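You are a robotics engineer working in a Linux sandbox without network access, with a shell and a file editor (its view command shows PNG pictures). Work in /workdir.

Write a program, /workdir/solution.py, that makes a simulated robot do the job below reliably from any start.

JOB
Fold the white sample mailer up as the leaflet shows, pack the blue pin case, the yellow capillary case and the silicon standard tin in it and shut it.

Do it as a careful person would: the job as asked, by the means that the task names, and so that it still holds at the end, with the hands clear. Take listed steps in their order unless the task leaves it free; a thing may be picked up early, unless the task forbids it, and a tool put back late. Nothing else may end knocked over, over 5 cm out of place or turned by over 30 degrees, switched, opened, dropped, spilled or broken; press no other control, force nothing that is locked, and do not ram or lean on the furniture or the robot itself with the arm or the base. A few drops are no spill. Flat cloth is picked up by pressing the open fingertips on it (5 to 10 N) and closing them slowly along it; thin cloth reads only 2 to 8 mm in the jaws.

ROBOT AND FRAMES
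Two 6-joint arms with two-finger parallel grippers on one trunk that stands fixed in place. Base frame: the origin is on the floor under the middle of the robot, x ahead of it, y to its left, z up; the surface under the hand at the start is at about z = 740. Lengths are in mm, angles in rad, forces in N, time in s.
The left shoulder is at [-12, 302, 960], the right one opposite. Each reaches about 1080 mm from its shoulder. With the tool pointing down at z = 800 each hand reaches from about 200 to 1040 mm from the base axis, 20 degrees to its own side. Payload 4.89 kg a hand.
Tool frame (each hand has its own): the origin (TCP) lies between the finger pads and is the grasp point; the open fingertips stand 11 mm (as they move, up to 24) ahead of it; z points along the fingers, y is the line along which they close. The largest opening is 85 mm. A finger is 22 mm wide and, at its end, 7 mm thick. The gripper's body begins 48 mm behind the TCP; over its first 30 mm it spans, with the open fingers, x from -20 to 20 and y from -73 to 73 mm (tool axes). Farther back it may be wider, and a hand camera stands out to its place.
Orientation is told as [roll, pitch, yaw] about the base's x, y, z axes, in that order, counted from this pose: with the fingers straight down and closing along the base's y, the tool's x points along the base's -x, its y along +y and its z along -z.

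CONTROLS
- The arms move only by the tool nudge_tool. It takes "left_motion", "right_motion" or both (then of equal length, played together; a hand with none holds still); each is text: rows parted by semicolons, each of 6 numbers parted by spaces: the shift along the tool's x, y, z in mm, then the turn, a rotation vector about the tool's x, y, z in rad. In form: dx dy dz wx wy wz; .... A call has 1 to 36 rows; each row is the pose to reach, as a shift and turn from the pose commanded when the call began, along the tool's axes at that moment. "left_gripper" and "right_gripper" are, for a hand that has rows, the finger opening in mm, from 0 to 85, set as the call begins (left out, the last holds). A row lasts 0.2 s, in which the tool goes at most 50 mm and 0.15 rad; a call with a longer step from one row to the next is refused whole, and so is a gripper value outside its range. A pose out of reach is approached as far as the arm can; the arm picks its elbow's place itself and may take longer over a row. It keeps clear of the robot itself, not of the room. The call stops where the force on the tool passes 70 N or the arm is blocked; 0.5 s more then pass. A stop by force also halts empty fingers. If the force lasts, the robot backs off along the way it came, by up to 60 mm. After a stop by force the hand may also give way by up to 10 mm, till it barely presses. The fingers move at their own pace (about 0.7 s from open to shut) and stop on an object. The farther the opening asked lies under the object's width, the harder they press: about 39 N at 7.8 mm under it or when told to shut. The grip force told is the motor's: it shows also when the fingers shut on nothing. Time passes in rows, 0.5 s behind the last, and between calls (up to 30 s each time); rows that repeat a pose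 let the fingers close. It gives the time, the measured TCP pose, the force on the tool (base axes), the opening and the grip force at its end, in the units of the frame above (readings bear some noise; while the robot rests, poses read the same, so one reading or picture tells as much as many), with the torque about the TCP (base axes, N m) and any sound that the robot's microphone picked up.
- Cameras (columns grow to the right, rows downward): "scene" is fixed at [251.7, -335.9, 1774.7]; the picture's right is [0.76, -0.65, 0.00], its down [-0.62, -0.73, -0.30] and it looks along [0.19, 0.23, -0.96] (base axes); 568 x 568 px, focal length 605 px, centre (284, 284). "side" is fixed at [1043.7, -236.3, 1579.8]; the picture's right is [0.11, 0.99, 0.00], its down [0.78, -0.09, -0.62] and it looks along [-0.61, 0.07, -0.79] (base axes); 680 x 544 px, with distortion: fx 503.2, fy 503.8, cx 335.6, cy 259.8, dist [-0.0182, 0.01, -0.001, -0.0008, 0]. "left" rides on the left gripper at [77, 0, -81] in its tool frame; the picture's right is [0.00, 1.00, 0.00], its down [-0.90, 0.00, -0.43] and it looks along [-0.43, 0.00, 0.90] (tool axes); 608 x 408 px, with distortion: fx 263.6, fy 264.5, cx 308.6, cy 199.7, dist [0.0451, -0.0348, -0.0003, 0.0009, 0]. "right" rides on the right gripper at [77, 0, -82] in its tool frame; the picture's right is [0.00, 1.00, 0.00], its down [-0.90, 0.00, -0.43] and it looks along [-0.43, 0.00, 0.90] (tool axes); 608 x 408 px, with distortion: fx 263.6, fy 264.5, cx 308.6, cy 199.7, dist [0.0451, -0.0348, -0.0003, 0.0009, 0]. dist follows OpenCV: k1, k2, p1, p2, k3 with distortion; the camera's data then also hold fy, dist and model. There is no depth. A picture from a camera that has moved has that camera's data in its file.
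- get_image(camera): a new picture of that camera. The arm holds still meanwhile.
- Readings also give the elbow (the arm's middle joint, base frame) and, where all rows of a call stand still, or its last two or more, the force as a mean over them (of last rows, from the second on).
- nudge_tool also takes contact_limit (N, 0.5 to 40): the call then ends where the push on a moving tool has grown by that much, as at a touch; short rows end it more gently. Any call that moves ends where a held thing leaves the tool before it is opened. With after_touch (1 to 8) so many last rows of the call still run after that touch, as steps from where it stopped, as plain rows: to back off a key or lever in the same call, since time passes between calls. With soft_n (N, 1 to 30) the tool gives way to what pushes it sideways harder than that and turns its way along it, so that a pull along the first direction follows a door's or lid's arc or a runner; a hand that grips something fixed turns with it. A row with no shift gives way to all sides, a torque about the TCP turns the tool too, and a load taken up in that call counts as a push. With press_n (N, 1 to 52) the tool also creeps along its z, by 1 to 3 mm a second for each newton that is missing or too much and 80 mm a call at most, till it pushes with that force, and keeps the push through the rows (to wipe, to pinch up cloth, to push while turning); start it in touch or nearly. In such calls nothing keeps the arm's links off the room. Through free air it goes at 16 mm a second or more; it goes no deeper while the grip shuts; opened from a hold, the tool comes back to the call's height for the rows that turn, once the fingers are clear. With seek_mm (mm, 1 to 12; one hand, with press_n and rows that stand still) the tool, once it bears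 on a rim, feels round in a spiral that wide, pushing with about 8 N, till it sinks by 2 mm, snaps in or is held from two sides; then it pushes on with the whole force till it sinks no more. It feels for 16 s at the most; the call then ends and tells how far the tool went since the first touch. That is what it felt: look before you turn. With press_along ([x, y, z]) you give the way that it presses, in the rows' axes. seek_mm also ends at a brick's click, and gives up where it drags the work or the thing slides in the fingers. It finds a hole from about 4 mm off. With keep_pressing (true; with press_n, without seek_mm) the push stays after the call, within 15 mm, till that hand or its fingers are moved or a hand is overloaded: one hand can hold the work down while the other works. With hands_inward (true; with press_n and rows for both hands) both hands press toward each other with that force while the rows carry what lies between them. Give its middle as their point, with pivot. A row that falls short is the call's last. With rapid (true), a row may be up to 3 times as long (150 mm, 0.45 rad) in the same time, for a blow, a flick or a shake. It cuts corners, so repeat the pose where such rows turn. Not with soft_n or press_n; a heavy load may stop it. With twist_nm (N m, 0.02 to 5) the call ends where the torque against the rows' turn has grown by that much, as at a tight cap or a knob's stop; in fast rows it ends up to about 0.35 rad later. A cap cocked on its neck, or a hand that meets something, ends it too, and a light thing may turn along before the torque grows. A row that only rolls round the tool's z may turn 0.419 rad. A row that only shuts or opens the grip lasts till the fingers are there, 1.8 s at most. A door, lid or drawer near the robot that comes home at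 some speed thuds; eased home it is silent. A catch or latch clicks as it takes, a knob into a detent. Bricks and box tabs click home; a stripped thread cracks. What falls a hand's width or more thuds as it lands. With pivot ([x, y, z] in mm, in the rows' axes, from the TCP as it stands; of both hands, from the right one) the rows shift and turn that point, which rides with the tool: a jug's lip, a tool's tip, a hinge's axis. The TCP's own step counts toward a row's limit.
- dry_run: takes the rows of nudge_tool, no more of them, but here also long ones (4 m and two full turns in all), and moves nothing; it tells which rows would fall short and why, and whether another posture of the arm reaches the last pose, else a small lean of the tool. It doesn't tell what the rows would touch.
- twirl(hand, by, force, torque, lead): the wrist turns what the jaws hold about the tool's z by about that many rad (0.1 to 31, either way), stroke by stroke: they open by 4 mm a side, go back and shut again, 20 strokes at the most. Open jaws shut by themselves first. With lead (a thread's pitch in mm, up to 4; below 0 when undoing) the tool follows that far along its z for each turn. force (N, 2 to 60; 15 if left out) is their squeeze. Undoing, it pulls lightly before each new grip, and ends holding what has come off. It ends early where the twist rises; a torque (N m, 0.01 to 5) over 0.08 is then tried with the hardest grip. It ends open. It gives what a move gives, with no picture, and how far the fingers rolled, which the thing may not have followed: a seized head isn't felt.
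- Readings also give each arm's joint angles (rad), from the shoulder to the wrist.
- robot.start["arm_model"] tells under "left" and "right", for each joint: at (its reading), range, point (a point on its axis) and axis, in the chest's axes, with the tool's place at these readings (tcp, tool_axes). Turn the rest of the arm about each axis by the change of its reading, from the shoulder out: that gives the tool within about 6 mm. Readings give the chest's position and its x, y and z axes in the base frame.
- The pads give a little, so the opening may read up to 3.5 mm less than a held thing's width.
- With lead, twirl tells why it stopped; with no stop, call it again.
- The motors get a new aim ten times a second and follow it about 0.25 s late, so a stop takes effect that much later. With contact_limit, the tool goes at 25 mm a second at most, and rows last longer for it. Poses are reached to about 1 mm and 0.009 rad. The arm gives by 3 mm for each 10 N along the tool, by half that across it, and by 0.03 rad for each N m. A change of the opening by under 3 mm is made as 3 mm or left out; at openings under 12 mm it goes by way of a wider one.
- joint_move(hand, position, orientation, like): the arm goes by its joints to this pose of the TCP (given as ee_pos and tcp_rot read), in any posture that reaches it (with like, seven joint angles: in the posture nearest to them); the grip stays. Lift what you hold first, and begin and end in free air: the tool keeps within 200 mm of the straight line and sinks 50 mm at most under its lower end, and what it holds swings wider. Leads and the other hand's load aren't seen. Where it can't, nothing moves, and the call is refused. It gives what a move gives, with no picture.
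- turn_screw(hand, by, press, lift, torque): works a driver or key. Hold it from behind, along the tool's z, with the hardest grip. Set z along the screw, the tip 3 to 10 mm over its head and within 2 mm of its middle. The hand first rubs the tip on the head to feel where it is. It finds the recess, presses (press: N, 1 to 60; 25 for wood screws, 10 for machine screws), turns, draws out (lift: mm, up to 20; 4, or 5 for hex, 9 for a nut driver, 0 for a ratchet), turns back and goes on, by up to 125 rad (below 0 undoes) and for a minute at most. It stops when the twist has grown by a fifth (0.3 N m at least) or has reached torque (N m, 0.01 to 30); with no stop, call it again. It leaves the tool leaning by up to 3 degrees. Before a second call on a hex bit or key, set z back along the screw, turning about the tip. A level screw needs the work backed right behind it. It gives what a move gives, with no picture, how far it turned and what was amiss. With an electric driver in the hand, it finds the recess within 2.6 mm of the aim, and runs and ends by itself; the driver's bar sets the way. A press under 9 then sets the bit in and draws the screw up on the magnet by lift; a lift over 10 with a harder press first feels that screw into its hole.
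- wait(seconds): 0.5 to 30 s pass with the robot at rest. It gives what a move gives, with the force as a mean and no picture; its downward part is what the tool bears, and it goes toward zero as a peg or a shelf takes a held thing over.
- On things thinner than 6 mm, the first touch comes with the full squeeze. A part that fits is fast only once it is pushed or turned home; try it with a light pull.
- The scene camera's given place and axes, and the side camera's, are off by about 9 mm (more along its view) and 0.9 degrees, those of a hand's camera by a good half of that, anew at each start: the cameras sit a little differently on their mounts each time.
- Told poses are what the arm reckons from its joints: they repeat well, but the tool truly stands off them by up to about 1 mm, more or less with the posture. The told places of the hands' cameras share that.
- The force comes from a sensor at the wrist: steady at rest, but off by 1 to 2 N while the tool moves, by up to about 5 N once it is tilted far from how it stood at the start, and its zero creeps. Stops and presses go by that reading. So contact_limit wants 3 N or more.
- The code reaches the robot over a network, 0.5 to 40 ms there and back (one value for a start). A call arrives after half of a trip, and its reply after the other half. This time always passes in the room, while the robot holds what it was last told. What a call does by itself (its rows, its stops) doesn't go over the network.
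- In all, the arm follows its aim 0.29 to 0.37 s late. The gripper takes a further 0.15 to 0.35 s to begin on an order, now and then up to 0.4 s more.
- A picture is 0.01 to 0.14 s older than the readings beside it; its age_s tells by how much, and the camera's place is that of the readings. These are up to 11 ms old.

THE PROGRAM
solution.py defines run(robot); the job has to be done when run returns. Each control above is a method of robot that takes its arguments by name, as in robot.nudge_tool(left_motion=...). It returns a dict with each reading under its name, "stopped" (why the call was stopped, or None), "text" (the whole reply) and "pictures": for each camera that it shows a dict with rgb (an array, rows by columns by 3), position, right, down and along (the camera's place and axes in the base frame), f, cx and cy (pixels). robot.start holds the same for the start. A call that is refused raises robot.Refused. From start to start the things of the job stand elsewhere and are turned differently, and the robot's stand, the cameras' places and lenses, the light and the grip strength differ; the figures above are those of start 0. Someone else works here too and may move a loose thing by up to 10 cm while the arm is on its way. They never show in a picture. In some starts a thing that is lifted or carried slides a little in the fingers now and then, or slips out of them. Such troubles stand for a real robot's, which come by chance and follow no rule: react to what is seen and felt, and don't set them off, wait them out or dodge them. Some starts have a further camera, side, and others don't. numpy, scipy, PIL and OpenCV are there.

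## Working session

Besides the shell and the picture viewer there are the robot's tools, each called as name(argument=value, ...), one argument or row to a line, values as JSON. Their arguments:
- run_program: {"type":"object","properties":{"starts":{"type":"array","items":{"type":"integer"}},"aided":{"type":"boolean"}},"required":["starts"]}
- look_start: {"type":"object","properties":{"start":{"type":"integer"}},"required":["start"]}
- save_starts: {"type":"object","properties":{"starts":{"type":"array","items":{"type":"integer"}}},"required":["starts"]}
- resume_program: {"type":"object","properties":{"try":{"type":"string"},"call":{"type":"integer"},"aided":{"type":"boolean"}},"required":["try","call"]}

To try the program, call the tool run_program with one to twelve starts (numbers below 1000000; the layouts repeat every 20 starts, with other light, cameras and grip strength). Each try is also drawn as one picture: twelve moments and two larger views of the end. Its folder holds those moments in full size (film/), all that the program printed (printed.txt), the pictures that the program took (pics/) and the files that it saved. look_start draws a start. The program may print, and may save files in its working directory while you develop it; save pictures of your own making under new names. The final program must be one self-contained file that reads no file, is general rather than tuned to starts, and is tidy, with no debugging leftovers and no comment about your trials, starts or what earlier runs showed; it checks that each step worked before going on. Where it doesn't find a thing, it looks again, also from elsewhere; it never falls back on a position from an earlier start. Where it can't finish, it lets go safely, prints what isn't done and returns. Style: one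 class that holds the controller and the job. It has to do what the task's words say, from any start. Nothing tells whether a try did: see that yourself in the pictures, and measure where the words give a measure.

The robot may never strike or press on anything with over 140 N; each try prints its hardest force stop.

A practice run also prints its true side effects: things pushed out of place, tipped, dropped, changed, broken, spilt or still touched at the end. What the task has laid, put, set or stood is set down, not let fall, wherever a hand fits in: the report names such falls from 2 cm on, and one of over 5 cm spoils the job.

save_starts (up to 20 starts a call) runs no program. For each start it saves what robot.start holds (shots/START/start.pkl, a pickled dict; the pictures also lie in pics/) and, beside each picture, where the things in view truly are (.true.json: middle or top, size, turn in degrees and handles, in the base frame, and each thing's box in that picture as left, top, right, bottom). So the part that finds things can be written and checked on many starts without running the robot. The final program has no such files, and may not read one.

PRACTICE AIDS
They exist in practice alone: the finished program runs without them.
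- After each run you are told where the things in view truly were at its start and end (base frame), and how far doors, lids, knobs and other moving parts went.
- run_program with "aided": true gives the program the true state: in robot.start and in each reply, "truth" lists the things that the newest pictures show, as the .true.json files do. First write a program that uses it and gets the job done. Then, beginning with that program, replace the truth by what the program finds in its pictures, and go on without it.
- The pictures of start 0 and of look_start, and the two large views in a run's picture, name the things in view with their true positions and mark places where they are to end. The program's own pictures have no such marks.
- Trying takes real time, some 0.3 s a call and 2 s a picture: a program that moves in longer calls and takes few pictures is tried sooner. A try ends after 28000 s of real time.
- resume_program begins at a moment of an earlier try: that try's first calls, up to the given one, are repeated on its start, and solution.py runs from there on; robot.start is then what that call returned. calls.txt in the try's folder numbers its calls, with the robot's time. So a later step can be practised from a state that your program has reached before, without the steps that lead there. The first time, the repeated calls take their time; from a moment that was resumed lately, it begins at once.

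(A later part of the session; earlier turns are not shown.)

```bash
cd /workdir && wc -l src/*.py dev/*.py && cat src/c_job.py
```

```text
   209 src/a_model.py
   242 src/b_vision.py
   693 src/c_job.py
    70 dev/base.py
    11 dev/build.py
   122 dev/core.py
     9 dev/data.py
    57 dev/devrun.py
    97 dev/fake.py
    35 dev/fake2.py
    99 dev/geo.py
    48 dev/opt.py
    10 dev/sheet.py
    19 dev/smoke.py
   404 dev/steps.py
    15 dev/t1.py
    17 dev/t2.py
    24 dev/t3.py
    19 dev/t4.py
    26 dev/t5.py
    16 dev/tools.py
   247 dev/vision.py
    24 dev/vt.py
   127 dev/wrap.py
  2640 total


# ---------------------------------------------------------------- the fingertips' paths: point, tool axes, point of the tool

def front_wall_path(side, angles):
    crease = np.array([-51.5, side * 40, CARD / 2])
    for angle in angles:
        lean = np.interp(angle, [100, 146], [22, 28])
        axes = tool(0, -lean)
        if angle + lean < 90:
            point = swing(crease, (-1, 0, 0), UP, 68, angle)[0] + 13 * axes[:, 2]
        else:
            point = swing(crease, (-1, 0, 0), UP, 55, angle)[0]
        yield point, axes, tip() + [-11, 0, 0]


def back_wall_path(side, angles):
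    """The fingertip swings the back wall over by the lid's wing, and ends on the wall itself."""
    for angle in angles:
        axes = tool(side * np.interp(angle, [30, 60], [19, 0]), np.interp(angle, [65, 100, 120, 146], [22, 15, 25, 15]),
                    side * np.interp(angle, [10, 55, 120, 135], [0, 25, 25, 10]))
        crease = np.array([51.5, side * np.interp(angle, [30, 60, 120, 126, 136], [104, 98, 98, 65, 30]), CARD / 2])
        radius = np.interp(angle, [4, 25, 60, 95, 120, 126, 136], [144, 134, 128, 124, 116, 106, 57])
        yield swing(crease, (1, 0, 0), UP, radius, angle)[0], axes, tip() + [11, 0, 0]


def ear_path(side, end, angles):
    """end is -1 for the front wall's ear and 1 for the back wall's."""
    rise, inward = turn((0, end, 0), 5) @ UP, turn((0, end, 0), -85) @ UP
    crease = np.array([end * 51.5, side * 84.7, CARD / 2]) + 14 * rise
    for angle in angles:
        if end > 0:
            axes = tool(side * np.interp(angle, [45, 120], [-90, 0]), np.interp(angle, [-30, 0, 25, 50, 90, 160], [18, 12, -4, -16, -14, -18]),
                        side * np.interp(angle, [50, 90, 130, 160], [37, 27, 15, 8]))
            radius = np.interp(angle, [30, 90], [40, 33])
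        else:
            axes = tool(0, np.interp(angle, [0, 60, 120], [-15, -10, 5]), side * np.interp(angle, [0, 60], [0, 12]))
            radius = np.interp(angle, [40, 80, 130, 168], [35, 31, 31, 35])
        point, onward = swing(crease, (0, side, 0), inward, radius, angle)
        yield point, axes, foremost(axes, onward)


def wing_path(side, angles):
    """The path allows for the lid, which gives way as its wing is pushed."""
    for angle in angles:
        crease, along, inward = lid_frame(np.interp(angle, [0, 30, 60, 90, 120, 165], [-10, -3, -5, -14, -26, -38]))
        axes = tool(0, np.interp(angle, [0, 45, 90, 165], [15, 10, 5, 0]), side * np.interp(angle, [0, 45, 90, 130, 165], [15, 25, 28, 12, 0]))
        point, onward = swing(crease + 48 * along + [0, side * 77, 0], (0, side, 0), inward, 46, angle)
        yield point, axes, foremost(axes, onward)


class MailerPacker:
    """Moves the hands, keeps track of the mailer and takes the job's steps in their order."""

    def __init__(self, robot):
        self.robot = robot
        self.now = dict(robot.start)
        self.aim = {side: self.measured(side) for side in HAND}
        self.mounts = {side: np.zeros(7) for side in HAND}
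        self.state = {**dict(zip(POSE, WORKING_PLACE)), **dict.fromkeys(NAMES[1:], 0.0)}
        self.free = NAMES[1:]
        self.room_at = None
        self.place = None
        self.carried = None
        self.clicked = False

    # ---- moving the hands

    @property
    def origin(self):
        return np.array([self.state['x'], self.state['y'], TABLE])

    @property
    def axes(self):
        return turn(UP, self.state['heading'])

    def reading(self, side, name):
        return np.array(self.now[f'{HAND[side]}_{name}'], float)

    def measured(self, side):
        return self.reading(side, 'ee_pos'), Rotation.from_euler('xyz', self.reading(side, 'tcp_rot')).as_matrix() @ DOWN

    def at(self, point, axes, offset=tip()):
        """The TCP pose that puts a point of the tool on a point of the mailer's frame."""
        return self.origin + self.axes @ (np.asarray(point, float) - axes @ offset), self.axes @ axes

    def where(self, side, offset):
        """Where a point of the tool is in the mailer's frame."""
        place, axes = self.measured(side)
        return (place + axes @ offset - self.origin) @ self.axes

    def shifted(self, side, by):
        place, axes = self.aim[side]
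        return place + self.axes @ np.asarray(by, float), axes

    def settle(self, *sides):
        self.aim.update({side: self.measured(side) for side in sides})

    def drive(self, paths, opening=None, step=40.0, **options):
        """Takes each hand through its poses. Returns whether a touch, if one was asked for, ended the move."""
        rows = {side: between(self.aim[side], poses, step) for side, poses in paths.items()}
        count = max(map(len, rows.values()))
        rows = {side: poses + poses[-1:] * (count - len(poses)) for side, poses in rows.items()}
        for first in range(0, count, 36):
            call = {f'{HAND[side]}_gripper': float(opening) for side in rows if opening is not None}
            call.update({f'{HAND[side]}_motion': motion_text(self.aim[side], poses[first:first + 36]) for side, poses in rows.items()})
            self.now.update(self.robot.nudge_tool(**call, **options))
            self.aim.update({side: poses[first:first + 36][-1] for side, poses in rows.items()})
            self.clicked |= 'click' in self.now['text']
            stopped = self.now['stopped']
            if stopped or 'press_n' in options:
                self.settle(*rows)
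            if stopped and 'left the tool' in stopped and not self.carried:
                passed = first + int(re.search(r'row (\d+)|$', stopped)[1] or 1) - 1
                return self.drive({side: poses[passed:] for side, poses in rows.items()}, opening, step, **options)
            if stopped and 'as was asked' not in stopped:
                raise Trouble(stopped)
            if stopped:
                return True
        return False

    def move(self, side, poses, opening=None, step=40.0, **options):
        return self.drive({side: poses}, opening, step, **options)

    def travel(self, side, poses, opening=None, step=40.0):
        """A move that ends at rest in free air."""
        self.move(side, poses + poses[-1:], opening, step)
        self.settle(side)
        if np.linalg.norm(self.aim[side][0] - poses[-1][0]) > 15:
            raise Trouble(f'the {HAND[side]} hand did not get to its place')

    def follow(self, side, path):
        self.move(side, [self.at(*pose) for pose in path], step=25)

    def push(self, side, poses, direction, newtons, **options):
        along = self.axes @ unit(direction) @ self.aim[side][1]
        self.move(side, poses, press_n=newtons, press_along=along.tolist(), **options)

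    def grip(self, side, opening):
        """Sets the fingers, and returns the opening at which they stop."""
        self.move(side, [self.aim[side]] * 4, opening)
        return self.reading(side, 'grip_width')

    def wait(self, seconds):
        self.now.update(self.robot.wait(seconds=seconds))

    def park(self, *sides, x=-30, y=230):
        """Takes hands high up on their own sides, from where their cameras see the mailer."""
        paths = {}
        for side in sides:
            (place, axes), end = self.aim[side], self.origin + [x, side * y, 314]
            paths[side] = [(np.array([*(0.8 * place + 0.2 * end)[:2], max(place[2], TABLE + 220)]), axes), (end, DOWN), (end, DOWN)]
        self.drive(paths, 15)
        self.settle(*sides)

    def let_go(self, side):
        if self.reading(side, 'grip_width') < 20:
            self.grip(side, 36)
        self.move(side, [self.shifted(side, height * UP) for height in (20, 150)])
        self.settle(side)

    def put_back(self):
        """Returns what a hand carries to the place from which it took it."""
        (side, (place, axes)), self.carried = self.carried, None
        if self.reading(side, 'grasp_force') > 5:
            self.travel(side, [self.shifted(side, 80 * UP), (place + 150 * UP, axes), (place + 20 * UP, axes)], step=25)
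            self.move(side, [(place - 4 * UP, axes)], step=3, contact_limit=3.5)
            self.grip(side, self.reading(side, 'grip_width') + 12)

    def withdraw(self):
        """Draws both hands back from the work."""
        self.settle(*HAND)
        if self.carried:
            self.put_back()
        for side in HAND:
            place, axes = self.aim[side]
            if place[2] < TABLE + 280:
                if 1 < self.reading(side, 'grip_width') < 20:
                    self.grip(side, 30)
                back = place - 50 * axes[:, 2]
                self.move(side, [(back, axes), (np.array([*back[:2], max(back[2], TABLE + 200)]), axes)], step=20)
                self.settle(side)

    # ---- looking

    def look(self, side):
        """A view from a hand's camera, without the part that the other wrist hides."""
        view = make_view(self.robot.get_image(camera=HAND[side])['pictures'][HAND[side]], side)
        view.camera = mounted(view, self.mounts[side])
        place, axes = self.measured(-side)
        for centre in place - np.outer(np.arange(120, 331, 15), axes[:, 2]):
            depth = (centre - view.camera.place) @ view.axes[2]
            if depth > 60:
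                cv2.circle(view.shown, pixels(view.camera, centre).astype(int).tolist(), int(view.lens[0, 0] * 55 / depth), 0, -1)
        return view

    def outlooks(self):
        """The views of both hands, from one pair of places after another."""
        for x, y in ((-30, 230), (50, 330), (-70, 380), (30, 150)):
            self.park(*HAND, x=x, y=y)
            yield [self.look(side) for side in HAND]

    def survey(self):
        """Finds the flat blank, calibrates the cameras on it and notes where the table is bare."""
        for views in self.outlooks():
            state = search(mailer_marks, self.state, views, 240, 8, np.arange(-90, 91, 3.0), 1)[0]
            mounts = {side: np.zeros(7) for side in HAND}
            state = fit(mailer_marks, state, POSE, views, (12, 8, 5, 3), mounts)
            if agreement(mailer_marks, state, views) < 0.55:
                continue
            self.state, self.mounts = state, mounts
            for side in HAND:
                for x, y, z, yaw, back in ((20, 130, 250, -90, 0), (60, 70, 240, 0, 20), (0, 0, 270, 80, 0), (-60, 90, 200, -20, -15)):
                    axes = tool(side * yaw, back)
                    self.travel(side, [(self.origin + self.axes @ [60, 0, 0] + [x, side * y, z] - axes @ tip(), axes)], 85)
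                    views.append(self.look(side))
                self.park(side)
            self.state = fit(mailer_marks, state, POSE, views, (12, 8, 5, 3, 2), self.mounts)
            if min(agreement(mailer_marks, self.state, [view]) for view in views) > 0.55:
                self.room_at = bare_table(self.state, views)
                return
        raise Failure('the flat mailer was not found')

    @staticmethod
    def estimate(state, views, creases, free):
        """The mailer near a state as the views show it. The creases may have any angle, the free ones a slightly different one."""
        state = fit(mailer_marks, state, POSE, views, (8, 5))
        for crease in creases:
            state = max(({**state, **shape} for shape in shapes(crease)), key=lambda trial: merit(mailer_marks, trial, views))
        return fit(mailer_marks, state, POSE + list(free), views, (4, 3, 2))

    def observe(self, creases=()):
        """Takes the hands out of the way and measures the mailer, wherever it now is."""
        for views in self.outlooks():
            trials = [self.estimate(self.state, views, creases, self.free)]
            if agreement(mailer_marks, trials[0], views) < 0.58:
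                trials += [self.estimate(trial, views, creases, self.free)
                           for trial in search(mailer_marks, self.state, views, 132, 6, np.arange(-45, 46, 3.0), 3)]
            best = max(trials, key=lambda trial: merit(mailer_marks, trial, views))
            if agreement(mailer_marks, best, views) > 0.48:
                self.state = best
                return
        raise Failure('the mailer was not found again')

    def glance(self, side, *creases):
        """Checks with one hand's camera that the mailer is still where it was, and corrects its place."""
        views = [self.look(side)]
        state = self.estimate(self.state, views, creases, creases)
        if agreement(mailer_marks, state, views) < 0.38:
            raise Trouble('the mailer is not where it was')
        self.state = state

    # ---- holding the mailer and raising its flaps

    def press_down(self, side, offset, level, newtons):
        self.push(side, [self.aim[side]] * 7, -UP, newtons, keep_pressing=True)
        if self.reading(side, 'ft_force')[2] < newtons / 2 or abs(self.where(side, offset)[2] - level) > 7:
            raise Trouble(f'the {HAND[side]} hand does not bear on the mailer')

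    def hold(self, side, x, y, axes, opening=85):
        """Presses the card on the table with the open fingertips."""
        self.travel(side, [self.at((x, y, 170), axes, tip(opening))], opening)
        self.glance(side)
        self.travel(side, [self.at((x, y, z), axes, tip(opening)) for z in (170, CARD + 11)])
        self.press_down(side, tip(opening), CARD + 2, 40)

    def hold_wall(self, side):
        """Takes a finished side wall between the fingers and presses it on the table."""
        axes = tool(0, -5)
        self.travel(side, [self.at((-5, side * 84.5, 150), axes, tip(30))], 36)
        self.glance(side)
        self.travel(side, [self.at((-5, side * 84.5, z), axes, tip(30)) for z in (140, 80, 40, 12)])
        if not 6.5 < self.grip(side, 6) < 14:
            raise Trouble('the side wall is not between the fingers')
        self.push(side, [self.aim[side]] * 5, -UP, 25, keep_pressing=True)

    def hold_ridge(self, side):
        """Presses on top of a finished side wall, leaning away from the lid's wings."""
        axes, offset = tool(side * -90, 0, side * 28), tip(58) + [-5, 0, 0]
        self.travel(side, [self.at((-12, side * 125, 170), axes, offset)], 58)
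        self.glance(side)
        self.travel(side, [self.at((-12, side * 88.5, z), axes, offset) for z in (100, 76)])
        self.press_down(side, offset, 68, 28)

    def meet_edge(self, side, edge, axes, corner, facing, newtons):
        """Sets a shut fingertip on the table beside a point of a flap's edge, and presses it against that edge."""
        start = edge - 5 * facing
< truncated lines 314-431 >
...e(-30, 160 if end > 0 else 165, 16)))
            above = ([45, side * 25, 160], [20, side * 10, 50]) if end > 0 else ([-15, side * 10, 130], [-10, side * 5, 40])
            self.travel(side, [self.at(path[0][0] + shift, *path[0][1:]) for shift in (*above, 0)], 0)
            self.follow(side, path[1:])
            self.wait(2)
            self.follow(side, path[-3:6:-2])
            self.travel(side, [self.shifted(side, (-10 * (end > 0), side * 15, 30)), self.shifted(side, (-30 * (end > 0), side * 40, 110)),
                               self.at((-50, side * 150, 150), tool())])
            self.state[name] = 83
        self.let_go(-side)

    def set_long_walls(self):
        """Pushes the long walls upright again, since the work on their ears has drawn them outward."""
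        self.hold(-1, -4, -75, tool(0, -8))
        self.glance(1)
        axes = tool(0, -10, 10)
        way = ((-100, 130), (-90, 55), (-70, 55), (-50.5, 55), (-50.5, 55), (-70, 55), (-85, 55), (-90, 130))
        self.travel(1, [self.at((x, 65, z), axes, foremost(axes, (1, 0, 0))) for x, z in way], 0)
        axes = tool(0, 0, 12)
        way = ((-20, 175, 170), (120, 175, 170), (120, 122, 125), (85, 122, 125), (47, 122, 125), (47, 122, 125), (85, 122, 125), (100, 175, 160))
        self.travel(1, [self.at(point, axes, foremost(axes, (-1, 0, 0))) for point in way])
        self.let_go(-1)

    def fold_side_wall(self, side):
        """Raises a side wall, rolls its liner over the ears and presses the liner's tab into its slot."""
        wall = f'{HAND[side]} wall'
        if self.state[wall] < 15:
            self.hold(-side, -8, 0, tool(0, -8))
            self.travel(side, [self.at((-60, side * 215, 150), tool())], 0)
            self.glance(side)
            self.raise_by_side(side, np.array([-46, side * 88, CARD / 2]), (0, side, 0), 122, tool(), (1, 0, 0), 6.5, 78)
            self.travel(side, [self.shifted(side, (-5, side * 30, 40))])
            self.let_go(-side)
            self.state[wall] = 30
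            self.glance(side, wall)
        if self.state[wall] < 15:
            raise Trouble('the side wall did not come up')
        if self.state[f'{HAND[-side]} wall'] > 80:
            self.hold_wall(-side)
        else:
            self.hold(-side, -8, -side * 75, tool(0, -8))
        self.glance(side)
        self.clicked = False
        self.crease_ridge(side)
        self.roll_liner(side)
        self.press_ridge(side)
        self.let_go(-side)
        self.state.update({f'{HAND[side]} ridge': 94, f'{HAND[side]} liner': 85.5})

    def crease_ridge(self, side):
        """Pushes the side wall upright and bends it over the top of the ears, so that it folds there first."""
        way = [(88 + radius * np.cos(angle), radius * np.sin(angle), 20)
               for radius, angle in zip((130, 115, 98, 90, 88), np.radians((12, 35, 50, 62, 74)))]
        way += [(98, 87, 20), (90, 87, 16), (80, 85, 10), (73, 78, 4), (71, 70, 0), (71, 63, 0), (71, 59, 0)]
        poses = [self.at((0, side * y, z), tool(0, 0, side * lean)) for y, z, lean in way]
        self.travel(side, [self.at((0, side * 238, z), tool(0, 0, side * 20)) for z in (130, 31)], 0)
        self.move(side, poses[:6], step=14)
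        self.move(side, poses[6:], step=5)
        self.move(side, poses[-2:2:-1], step=10)
        self.travel(side, [self.shifted(side, (0, side * 10, 40))])

    def roll_liner(self, side):
        """The inner finger folds the liner down and draws it against the ears, while the outer one backs the wall."""
        def pad(y, z, opening=34, lean=0):
            return self.at((0, side * y, z), tool(0, 0, side * lean), tip(opening) + [0, -side * opening / 2, 0])
        axes, lead = tool(0, 0, side * 15), tip(45) + [0, -side * 29.5, 0]
        self.travel(side, [self.at((0, side * 155, z), axes, lead) for z in (125, 75)], 45)
        way = ((150, 75), (125, 82), (100, 85), (78, 81), (62, 73), (56, 64))
        self.move(side, [self.at((0, side * y, z), axes, lead) for y, z in way], step=8)
        self.move(side, [pad(62, 48, 37, 8)] * 3, 37, step=5)
        self.move(side, [pad(58, 34), pad(57, 16)], 34, step=5)
        self.move(side, [pad(y, z) for y, z in ((66, 17), (74, 19), (81, 21), (87, 21), (87, 21), (87, 12))], step=2)
        self.move(side, [pad(80, 12), pad(72, 14)], step=2)
        self.travel(side, [pad(70, 95)])

    def press_ridge(self, side):
        self.travel(side, [self.at((0, side * 84, z), tool()) for z in (95, 92, 89, 86, 82)], 0)
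        self.move(side, [self.at((0, side * 84, 64), tool())], step=3)
        self.travel(side, [self.at((0, side * 84, z), tool()) for z in (75, 140)])

    def fix(self, angles):
        """Notes the angles of creases that are now locked in place."""
        self.state.update(angles)
        self.free = [name for name in self.free if name not in angles]

    # ---- packing

    def open_lid(self):
        """Bends the lid back, out of the hands' way."""
        self.hold_ridge(-1)
        self.glance(1)
        poses = []
        for angle in np.linspace(8, -54, 12):
            crease, along, inward = lid_frame(angle)
            poses.append(self.at(crease + 146 * along + [0, 42, 0] + inward * CARD / 2, tool(), tip() + [-11, 0, 0]))
        self.travel(1, [self.at((-20, 70, 215), tool()), poses[0]], 0)
        self.move(1, poses, step=15)
        self.move(1, poses[-2:3:-1], step=15)
        self.travel(1, [self.shifted(1, (-10, 0, 50))])
        self.let_go(-1)

    def find(self, item):
        for views in self.outlooks():
            found = find_item(item, views)
            if found:
                return found
        raise Trouble(f'the {item.name} was not found')

    def pick_up(self, side, item, found, berth):
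        """Comes down on an item in stages, looking each time, and lifts it so that it suits its berth."""
        yaw, opening = side * berth.yaw, item.width + 20
        for height in (110, 30, 30, 30):
            turned = 0 if item.round else (found['heading'] - self.state['heading'] - yaw + 90) % 180 - 90
            axes = turn(UP, self.state['heading'] + turned) @ tool(yaw, berth.lean)
            grasp = (np.array([found['x'], found['y'], found['top'] - berth.depth]) - axes @ tip(item.width)
                     + berth.ahead * unit(axes[:, 0] * [1, 1, 0]))
            if np.linalg.norm(grasp + 30 * UP - self.aim[side][0]) < 5:
                break
            self.travel(side, [(np.array([*grasp[:2], max(grasp[2] + height, self.aim[side][0][2] - 80)]), axes), (grasp + height * UP, axes)], opening)
            found = find_item(item, [self.look(side)])
            if not found:
                raise Trouble(f'the {item.name} is not where it was')
        self.move(side, [(grasp + 20 * UP, axes), (grasp, axes)], step=5, contact_limit=6)
        if self.measured(side)[0][2] > grasp[2] + 5 or abs(self.grip(side, item.width - 5) - item.width) > 4:
            self.grip(side, opening)
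            raise Trouble(f'the {item.name} is not between the fingers')
        self.carried = side, (grasp, axes)
        self.travel(side, [(grasp + height * UP, axes) for height in (10, 130)], step=25)

    def pack(self, item, berth):
        found = self.find(item)
        side = 1 if found['y'] > self.state['y'] else -1
        self.pick_up(side, item, found, berth)
        axes, offset = tool(side * berth.yaw, berth.lean), tip(item.width)
        point = np.array(berth.middle) + (THICK - berth.depth) * UP + berth.ahead * unit(axes[:, 0] * [1, 1, 0])
        self.travel(side, [self.at((-40, side * 200, 130), axes, offset)], step=30)
        self.glance(-side)
        self.travel(side, [self.at(point + shift, axes, offset) for shift in ([-15, 0, 110], [-10, 0, 90], [0, 0, 70], [0, 0, 18])], step=20)
        if self.reading(side, 'grasp_force') < 5:
            raise Trouble(f'the {item.name} has slipped from the fingers')
        self.move(side, [self.at(point - 4 * UP, axes, offset)], step=3, contact_limit=3.5)
        self.carried = None
        self.grip(side, item.width + 6)
        self.travel(side, [self.at(point + height * UP, axes, offset) for height in (12, 24, 70)], step=20)
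        if item.round:
            self.push_aside(side, berth)
        self.travel(side, [self.shifted(side, (-20, 0, 70))])

    def push_aside(self, side, berth):
        """Pushes the tin toward the left wall, where open fingers would not fit, to make room for the blue case."""
        axes, (x, y, _) = tool(0, berth.lean), berth.middle
        self.travel(side, [self.at((x, y - 42, z), axes) for z in (70, 65, 60, 55, 7)], 0)
        self.move(side, [self.at((x, 12, 7), axes)], step=8)
        self.travel(side, [self.at((x, 4, z), axes) for z in (9, 70)])

    def is_packed(self, item):
        """Looks into the box: the item has to lie there clear of the ways of the lid's wings and tuck."""
        for side in HAND:
            self.travel(side, [self.at((20, side * 10, 170), tool())], 15)
            found = find_item(item, [self.look(side)])
            self.park(side)
            if found:
                rim = dots(item.outline)[0] @ turn(UP, found['heading']).T + [found['x'], found['y'], 0]
                return within(rectangle(94, 146), (rim - self.origin) @ self.axes - [5, 0, 0]).all()
        return False

    # ---- shutting

    def fold_wing(self, side):
        self.hold_ridge(-side)
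        self.glance(side)
        path = list(wing_path(side, np.linspace(0, 156, 12)))
        self.travel(side, [self.at(path[0][0] + shift, *path[0][1:]) for shift in ([20, side * 70, 90], [35, side * 45, 10], [35, 0, 0])], 0)
        self.follow(side, path)
        self.wait(2)
        self.follow(side, path[-2:4:-1])
        self.travel(side, [self.shifted(side, (0, side * 40, 60))])
        self.let_go(-side)

    def fold_tuck(self):
        """Takes the tuck loosely between the fingers and turns it over."""
        def fork(lid, tuck, radius=29):
            return self.at(on_tuck(lid, tuck, radius) + [0, -15, 0], tool(90, -lid - tuck))
        self.hold_ridge(1)
        self.glance(-1)
        lid, tuck = self.state['lid'], self.state['tuck']
        self.travel(-1, [self.at((60, -120, 270), tool(45)), fork(lid, tuck, 95), fork(lid, tuck)], 64)
        self.grip(-1, 3.5)
        self.move(-1, [fork(*stage) for stage in ((-25, 20), (-32, 45), (-40, 70), (-47, 100)) if stage[1] > tuck], step=12)
        self.wait(2)
        self.move(-1, [fork(-35, 80), fork(-20, 62)], step=12)
        self.grip(-1, 50)
        self.travel(-1, [fork(-20, 62, 85), self.at((0, -120, 270), tool(45))])
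        self.let_go(1)

    def shut_lid(self):
        """The front finger curls the tuck in behind the front wall, then the rear one presses the lid home."""
        def curl(lid, tuck, lean):
            point = on_tuck(lid, tuck, 42) - CARD / 2 * lid_frame(lid + tuck)[2]
            return self.at(point + [0, -15, 0], tool(90, lean), tip(50) + [0, 25, 0])

        def press(lid, lean):
            crease, along, inward = lid_frame(lid)
            return self.at(crease + 58 * along - CARD / 2 * inward + [0, -15, 0], tool(90, lean), tip(50) - [0, 25, 0])
        self.hold_ridge(1)
        self.glance(-1)
        lid, tuck = self.state['lid'], self.state['tuck']
        place, axes = curl(lid - 6, tuck - 12, 0)
        self.travel(-1, [self.at((20, -15, 265), tool(90)), (np.array([*place[:2], TABLE + 275]), axes), (place, axes)], 50)
        stages = ((-10, 68, 0), (5, 76, 0), (20, 86, 0), (30, 96, 0), (40, 107, -4), (48, 114, -11), (53, 115, -16), (58, 113, -20))
        self.move(-1, [curl(*stage) for stage in stages if stage[0] > min(lid, 45)], step=6)
        self.move(-1, [press(*stage) for stage in ((64, -12), (70, 0), (80, 8), (91, 15))], step=5, contact_limit=16)
        self.travel(-1, [self.shifted(-1, 60 * UP)])
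        self.let_go(1)
        self.state['tuck'] = 89

    # ---- the job

    def achieve(self, act, done, creases):
        """Acts and looks at the outcome, a few times if need be. creases has the angles that the act should leave."""
        for _ in range(4):
            try:
                if not self.in_place():
                    self.slide()
                act()
                self.state.update(creases)
            except Trouble as trouble:
                print(f'Trying again: {trouble}.')
                self.withdraw()
            self.observe(creases)
            if done():
                return
        raise Failure('it did not work in four attempts')

    def fold(self, act, creases, least, usual):
        """Works on creases till they all rest at the least angle or beyond."""
        def done():
            return all(self.state[name] / least >= 1 for name in creases)
        if not done():
            self.achieve(act, done, dict.fromkeys(creases, usual))

    def fold_long_walls(self):
        self.fold(self.fold_front_wall, ['front'], 68, 83)
        self.fold(self.fold_back_wall, ['back'], 68, 83)
        self.place = self.choose_place()

    def fold_all_ears(self):
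        for side in (-1, 1):
            self.fold(partial(self.fold_ears, side), [f'{HAND[side]} back ear', f'{HAND[side]} front ear'], LEAST_EAR, 83)
        self.fold(self.set_long_walls, ['front', 'back'], 81, 85)

    def fold_side_walls(self):
        for side in (-1, 1):
            name = HAND[side]
            self.fold(partial(self.fold_side_wall, side), [f'{name} wall'], 84, 90)
            self.fix({f'{name} wall': 90, f'{name} ridge': 94, f'{name} liner': 85.5, f'{name} back ear': 90, f'{name} front ear': 90})

    def pack_items(self):
        self.fold(self.open_lid, ['lid'], -12, -22)
        for item, berth in BERTHS:
            self.achieve(partial(self.pack, item, berth), partial(self.is_packed, item), {})

    def fold_lid_flaps(self):
        for side in HAND:
            self.fold(partial(self.fold_wing, side), [f'{HAND[side]} wing'], 84, 97)
        self.fold(self.fold_tuck, ['tuck'], 40, 54)

    def shut(self):
        self.fold(self.shut_lid, ['lid'], 86, 90)

    def run(self):
        steps = [('find the mailer', self.survey), ('fold the long walls up', self.fold_long_walls),
                 ('fold the ears in', self.fold_all_ears), ('lock the side walls', self.fold_side_walls),
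                 ('pack the tin and the two cases', self.pack_items), ("fold the lid's wings and tuck", self.fold_lid_flaps),
                 ('shut the lid', self.shut)]
        for index, (_, step) in enumerate(steps):
            try:
                step()
            except (Failure, Trouble, self.robot.Refused) as reason:
                print(f'Not done ({reason}): ' + '; '.join(what for what, _ in steps[index:]) + '.')
                with suppress(Trouble, self.robot.Refused):
                    self.withdraw()
                    self.park(*HAND)
                return
        print('The mailer is folded, packed and shut.')


def run(robot):
    MailerPacker(robot).run()
```

```bash
cd /workdir && sed -n 308,436p src/c_job.py
```

```text
        corner = foremost(axes, facing) + foremost(axes, -flat) - tip()
        self.meet_edge(side, crease + radius * flat, axes, corner, facing, newtons)
        for low, high, rows in ((0, 12, 10), (12, last, 26), (last, 0.55 * last, 10)):
            arc = [swing(crease, flat, UP, radius, angle)[0] for angle in np.linspace(low, high, rows + 1)]
            self.push(side, [self.shifted(side, point - arc[0]) for point in arc[1:]], facing, newtons)
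        self.travel(side, [self.shifted(side, -20 * facing)], step=5)

    # ---- the long walls

    def fold_front_wall(self):
        heading = self.state['heading']
        side = 1 if (heading > 0) == (abs(heading) < 38) else -1
        self.park(side, y=330)
        self.hold(-side, 28, side * 10, tool(0, 30))
        self.travel(side, [self.at((-135, side * 50, 130), tool())], 0)
        self.glance(side)
        if self.state['front'] < 15:
            self.raise_by_end(side, np.array([-51.5, side * 40, CARD / 2]), (-1, 0, 0), 68)
            self.state['front'] = 30
            self.glance(side, 'front')
        if self.state['front'] < 15:
            raise Trouble('the front wall did not come up')
        path = list(front_wall_path(side, np.linspace(21, 146, 18)))
        self.travel(side, [self.at(path[0][0] + [-12, 0, z], *path[0][1:]) for z in (40, 0)])
        self.follow(side, path)
        self.wait(8)
        self.follow(side, front_wall_path(side, np.linspace(130, 65, 6)))
        self.park(side)
        self.let_go(-side)

    def fold_back_wall(self):
        side = 1 if self.state['heading'] > 25 else -1
        if self.state['back'] < 12:
            axes = tool(side * -90)
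            self.hold(-side, -10, -side * 18, tool(0, -12))
            self.travel(side, [self.at((235, side * 110, 150), axes)], 0)
            self.glance(side)
            self.raise_by_side(side, np.array([51.5, side * 72, CARD / 2]), (1, 0, 0), 180, axes, (0, -side, 0), 7.5, 100)
            self.travel(side, [self.shifted(side, (40, side * 90, 20))])
            self.let_go(-side)
            self.state['back'] = 48
            self.glance(-side, 'back')
        if self.state['back'] < 12:
            raise Trouble('the back wall did not come up')
        path = list(back_wall_path(side, np.linspace(min(28, self.state['back'] - 8), 146, 25)))
        self.travel(side, [self.at(path[0][0] + shift, *path[0][1:]) for shift in ([35, side * 20, 70], [25, 0, 0])], 0)
        self.hold(-side, 0, -side * 195, tool(side * 60), 60)
        self.glance(side)
        self.follow(side, path)
        self.wait(8)
        self.follow(side, back_wall_path(side, np.linspace(140, 70, 12)))
        self.travel(side, [self.shifted(side, (0, side * 90, 30))])
        self.let_go(-side)

    # ---- the place where both hands reach all of the mailer

    def choose_place(self):
        """The pose nearest to the best one to which the mailer can slide over bare table, with room round it."""
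        here = np.array([self.state[name] for name in POSE])
        bar, behind = dots(rectangle(120, 486), 12)[0], dots(rectangle(130, 200), 12)[0] + [120, 0, 0]

        def room(points, pose):
            return self.room_at((points @ turn(UP, pose[2]).T)[:, :2] + pose[:2]).min()

        def cost(pose):
            on_the_way = min(room(bar, here + (pose - here) * share) for share in np.linspace(0.2, 1, 9))
            return (np.linalg.norm((pose - WORKING_PLACE) / [40, 40, 6]) + max(0, 4 - on_the_way)
                    + max(0, 9 - room(bar, pose)) / 3 + max(0, 15 - room(behind, pose)) / 5)
        return min(np.array(list(product(range(400, 471, 10), range(-70, 71, 10), range(-8, 9, 4))), float), key=cost)

    def in_place(self):
        return self.place is None or (np.abs([self.state[name] for name in POSE] - self.place) < [25, 30, 9]).all()

    def slide(self):
        """Pinches the front wall and slides the mailer to its place."""
        side, wall = 1 if self.state['y'] + self.place[1] > 0 else -1, self.state['front']
        axes, point = tool(side * -90, wall - 90), swing(np.array([-52.75, side * 32, CARD / 2]), (-1, 0, 0), UP, 38, wall)[0]
        self.travel(side, [self.at(point + [-10, 0, 130], axes)], 36)
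        self.glance(side)
        self.travel(side, [self.at(point - back * axes[:, 2], axes) for back in (70, 0)], step=20)
        self.grip(side, 0)
        here, poses = np.array([self.state[name] for name in POSE]), []
        for pose in np.linspace(here, self.place, 16):
            self.state.update(zip(POSE, pose))
            poses.append(self.at(point, axes))
        self.move(side, poses, step=12)
        self.let_go(side)
        self.observe()

    # ---- the ears and the side walls

    def fold_ears(self, side):
        self.hold(-side, -4, -side * 75, tool(0, -8))
        for end, name in ((1, f'{HAND[side]} back ear'), (-1, f'{HAND[side]} front ear')):
            if self.state[name] >= LEAST_EAR:
                continue
            self.glance(side)
            path = list(ear_path(side, end, np.linspace(-30, 160 if end > 0 else 165, 16)))
            above = ([45, side * 25, 160], [20, side * 10, 50]) if end > 0 else ([-15, side * 10, 130], [-10, side * 5, 40])
            self.travel(side, [self.at(path[0][0] + shift, *path[0][1:]) for shift in (*above, 0)], 0)
            self.follow(side, path[1:])
            self.wait(2)
            self.follow(side, path[-3:6:-2])
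            self.travel(side, [self.shifted(side, (-10 * (end > 0), side * 15, 30)), self.shifted(side, (-30 * (end > 0), side * 40, 110)),
                               self.at((-50, side * 150, 150), tool())])
            self.state[name] = 83
        self.let_go(-side)

    def set_long_walls(self):
        """Pushes the long walls upright again, since the work on their ears has drawn them outward."""
        self.hold(-1, -4, -75, tool(0, -8))
        self.glance(1)
        axes = tool(0, -10, 10)
        way = ((-100, 130), (-90, 55), (-70, 55), (-50.5, 55), (-50.5, 55), (-70, 55), (-85, 55), (-90, 130))
        self.travel(1, [self.at((x, 65, z), axes, foremost(axes, (1, 0, 0))) for x, z in way], 0)
        axes = tool(0, 0, 12)
        way = ((-20, 175, 170), (120, 175, 170), (120, 122, 125), (85, 122, 125), (47, 122, 125), (47, 122, 125), (85, 122, 125), (100, 175, 160))
        self.travel(1, [self.at(point, axes, foremost(axes, (-1, 0, 0))) for point in way])
        self.let_go(-1)

    def fold_side_wall(self, side):
        """Raises a side wall, rolls its liner over the ears and presses the liner's tab into its slot."""
        wall = f'{HAND[side]} wall'
        if self.state[wall] < 15:
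            self.hold(-side, -8, 0, tool(0, -8))
            self.travel(side, [self.at((-60, side * 215, 150), tool())], 0)
            self.glance(side)
            self.raise_by_side(side, np.array([-46, side * 88, CARD / 2]), (0, side, 0), 122, tool(), (1, 0, 0), 6.5, 78)
            self.travel(side, [self.shifted(side, (-5, side * 30, 40))])
```

```bash
cd /workdir && cat src/a_model.py
```

```text
"""Folds the sample mailer up, packs the two cases and the tin in it and shuts it.

One hand holds the mailer while the other bends a crease well past its angle, so that it springs back to about square.
The hands' cameras, calibrated on the flat blank, fit a jointed model of the mailer to its edges before and after each step.
Places on the mailer are given in its own frame: origin on the table under the base's middle, x toward the lid, y to the left.
Lengths are in mm and angles in degrees; side is 1 for left and -1 for right.
"""
import re
from contextlib import suppress
from functools import partial
from itertools import product
from types import SimpleNamespace

import cv2
import numpy as np
from scipy.ndimage import distance_transform_edt, maximum_filter
from scipy.optimize import least_squares
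from scipy.spatial.transform import Rotation

HAND = {1: 'left', -1: 'right'}
DOWN = np.diag([-1.0, 1.0, -1.0])
UP = np.array([0.0, 0.0, 1.0])
TABLE = 740.0
CARD = 2.5
POSE = ['x', 'y', 'heading']
WORKING_PLACE = np.array([440.0, 0.0, 0.0])
LEAST_EAR = 62
THICK = 16.0
ITEM_TOP = TABLE + 1.5 * THICK


class Trouble(Exception):
    """A step went wrong and may be tried again."""


class Failure(Exception):
    """The job cannot go on."""


# ---------------------------------------------------------------- geometry

def unit(vector):
    return np.asarray(vector, float) / np.linalg.norm(vector)


def turn(axis, degrees):
    return cv2.Rodrigues(np.asarray(axis, float) * np.radians(degrees))[0]


def tool(yaw=0.0, back=0.0, left=0.0):
    """Tool axes: pointing down, turned by yaw, the wrist leaning toward +x by back and toward +y by left."""
    wrist = [np.tan(np.radians(back)), np.tan(np.radians(left)), 1.0]
    return Rotation.align_vectors([unit(wrist)], [UP])[0].as_matrix() @ turn(UP, yaw) @ DOWN


def tip(opening=0.0):
    """Where the middle of the fingertips is, in tool axes."""
    return UP * np.interp(opening, [0, 15, 30, 45, 60, 72, 85], [24.3, 24.5, 23.9, 22.2, 19.0, 16.0, 11.2])


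def foremost(axes, direction):
    """The point of the tool that lies on a face which the shut fingertips push in a direction."""
    way = axes.T @ unit(direction)
    return tip() + way * (11 * abs(way[0]) + 7 * abs(way[1]))


def between(start, poses, step):
    """The rows that lead from a pose through others, no longer than step each."""
    rows = []
    for (place, axes), (end, end_axes) in zip([start] + poses, poses):
        spin = Rotation.from_matrix(axes.T @ end_axes).as_rotvec()
        count = max(1, int(np.ceil(max(np.linalg.norm(end - place) / step, np.linalg.norm(spin) / 0.14))))
        rows += [(place + (end - place) * share, axes @ Rotation.from_rotvec(spin * share).as_matrix())
                 for share in np.arange(1, count + 1) / count]
    return rows


def motion_text(start, rows):
    place, axes = start
    return '; '.join(' '.join(f'{value:.4f}' for value in (*(end - place) @ axes, *Rotation.from_matrix(axes.T @ end_axes).as_rotvec()))
                     for end, end_axes in rows)


def swing(crease, flat, toward, radius, angle):
    """A point on the outer face of a flap folded by angle, and the direction in which it goes on folding."""
    cos, sin = np.cos(np.radians(angle)), np.sin(np.radians(angle))
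    flat, toward = np.asarray(flat, float), np.asarray(toward, float)
    onward = cos * toward - sin * flat
    return crease + radius * (cos * flat + sin * toward) - CARD / 2 * onward, onward


def lid_frame(angle):
    """The lid's crease, the direction in which the lid runs from it and the direction in which it shuts."""
    cos, sin = np.cos(np.radians(angle)), np.sin(np.radians(angle))
    return np.array([52.7, 0, 69.25]), np.array([-sin, 0, cos]), np.array([-cos, 0, -sin])


def on_tuck(lid, tuck, radius):
    crease, along, _ = lid_frame(lid)
    return crease + 99.5 * along + radius * lid_frame(lid + tuck)[1]


def borders(outline):
    """The sides of a convex outline: their starts, their ends and their outward normals."""
    starts = np.array(outline, float)
    ends = np.roll(starts, -1, axis=0)
    out = (ends - starts)[:, ::-1] * [1, -1] / np.linalg.norm(ends - starts, axis=1, keepdims=True)
    return starts, ends, out * np.sign(out[0] @ (starts[0] - starts.mean(0)))


def dots(outline, spacing=4.0):
    """Points all along an outline, and the outward normal at each."""
    rows = []
    for start, end, out in zip(*borders(outline)):
        count = max(1, round(np.linalg.norm(end - start) / spacing))
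        rows += [(*(start + (end - start) * (k + 0.5) / count), 0, *out, 0) for k in range(count)]
    return np.hsplit(np.array(rows), 2)


def within(outline, points, margin=0.0):
    starts, _, out = borders(outline)
    return (points[..., :2] @ out.T - (starts * out).sum(1)).max(-1) < margin


def rectangle(length, width):
    return [(x * length / 2, y * width / 2) for x, y in ((-1, -1), (1, -1), (1, 1), (-1, 1))]


# ---------------------------------------------------------------- the things of the job

def blank():
    """The mailer's panels as they lie flat: parent, direction away from the crease, and outline from the crease on."""
    panels = {
        'base': (None, None, rectangle(103, 176)),
        'front': ('base', (-1, 0), [(-51.5, -85), (-51.5, 85), (-119.5, 85), (-119.5, -85)]),
        'back': ('base', (1, 0), [(51.5, -85), (51.5, 85), (119.5, 85), (119.5, -85)]),
        'lid': ('back', (1, 0), [(119.5, -77), (119.5, 77), (219, 77), (219, -77)]),
        'tuck': ('lid', (1, 0), [(219, -72.5), (219, 72.5), (262, 72.5), (275, 66), (280, 53),
                                 (280, -53), (275, -66), (262, -72.5)])}
    ear = [(116.5, 84.7), (54.5, 84.7), (54.5, 128), (58, 132.3), (100.5, 132.3), (116.5, 105.7)]
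    for side, name in HAND.items():
        for part, parent, outline in (
                ('back ear', 'back', ear),
                ('front ear', 'front', [(-x, y) for x, y in ear]),
                ('wing', 'lid', [(213, 77), (122, 77), (125.3, 92), (134, 106.5), (149, 124), (165, 136), (193, 136)]),
                ('wall', 'base', [(-53, 88), (53, 88), (53, 156), (-53, 156)]),
                ('ridge', f'{name} wall', [(-49, 156), (49, 156), (49, 163), (-49, 163)]),
                ('liner', f'{name} ridge', [(-48, 163), (48, 163), (45.5, 229), (-45.5, 229)])):
            panels[f'{name} {part}'] = (parent, (0, side), [(x, side * y) for x, y in outline])
    return panels


PANELS = blank()
NAMES = list(PANELS)
CUT, SLOT = -1, -2


def mailer_edges():
    """Points on the mailer's edges: their panel, place, outward normal and kind (CUT, SLOT or the crease they lie on)."""
    rows = [(0, x, side * 81.7, CARD / 2, 0, 1, 0, SLOT) for side in HAND for x in np.linspace(-9, 9, 7)]
    for index, (name, (parent, _, outline)) in enumerate(PANELS.items()):
        points, out = dots(outline)
        kind = np.full(len(points), CUT)
        for other, (its_parent, _, its_outline) in PANELS.items():
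            if name == its_parent or other == parent:
                kind[within(its_outline, points, 0.4)] = index if other == parent else NAMES.index(other)
        notch = (name == 'front') & (kind == CUT) & (np.abs(points[:, 1]) < 13)
        rows += list(np.column_stack([np.full(len(points), index), points, out, kind])[~notch])
    table = np.array(rows)
    return SimpleNamespace(panel=table[:, 0].astype(int), point=table[:, 1:4], out=table[:, 4:7], kind=table[:, 7].astype(int))


EDGES = mailer_edges()


def shapes(crease):
    """The angles that a crease may have. A side wall may also be curled in several ways."""
    *side, kind = crease.split()
    if kind == 'wall':
        curls = [{f'{side[0]} ridge': ridge, f'{side[0]} liner': liner} for ridge, liner in ((0, 0), (55, 0), (55, 45), (94, 85.5))]
        return [{crease: angle, **curl} for curl in curls for angle in np.arange(0, 91, 3.0)]
    low, high, step = {'front': (0, 100, 3), 'back': (0, 100, 1.5), 'lid': (-45, 92, 2)}.get(kind, (-15, 125, 3))
    return [{crease: angle} for angle in np.arange(low, high, float(step))]


def frames(state):
    """The rotations and shifts that take the panels from the flat blank to their places in the room."""
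    placed = {'base': (turn(UP, state['heading']), np.array([state['x'], state['y'], TABLE + CARD / 2]))}
    for name in NAMES[1:]:
        parent, (dx, dy), outline = PANELS[name]
        fold, crease = turn((dy, -dx, 0), state[name]), np.array([*outline[0], 0])
        spin, shift = placed[parent]
        placed[name] = spin @ fold, shift + spin @ (crease - fold @ crease)
    return [np.array(column) for column in zip(*placed.values())]


# The tint is what sets a thing's colour apart, from the logarithms of red, green and blue against white; patch is its area.
TIN = SimpleNamespace(name='silicon standard tin', width=42, round=True, patch=(25, 500),
                      outline=[(21 * np.cos(a), 21 * np.sin(a)) for a in np.arange(32) * np.pi / 16],
                      tint=lambda r, g, b: (g - r > 0.2) & (g - b > 0.1))
BLUE = SimpleNamespace(name='blue pin case', width=50, round=False, patch=(500, 7000), outline=rectangle(80, 50),
                       tint=lambda r, g, b: (b - r > 0.5) & (b - g > 0.28))
YELLOW = SimpleNamespace(name='yellow capillary case', width=30, round=False, patch=(400, 6000), outline=rectangle(100, 30),
                         tint=lambda r, g, b: (r - b > 0.5) & (g - b > 0.38) & (g > -1.1))

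# Where each thing is set down in the box, and how it is held: the tool's yaw and lean, how far off its middle and how deep.
BERTHS = [(TIN, SimpleNamespace(middle=(18, 10, CARD), yaw=0, lean=-10, ahead=0, depth=11)),
          (BLUE, SimpleNamespace(middle=(3, -11, CARD), yaw=0, lean=0, ahead=10, depth=12)),
          (YELLOW, SimpleNamespace(middle=(0, 0, CARD + THICK), yaw=90, lean=0, ahead=0, depth=7))]
```

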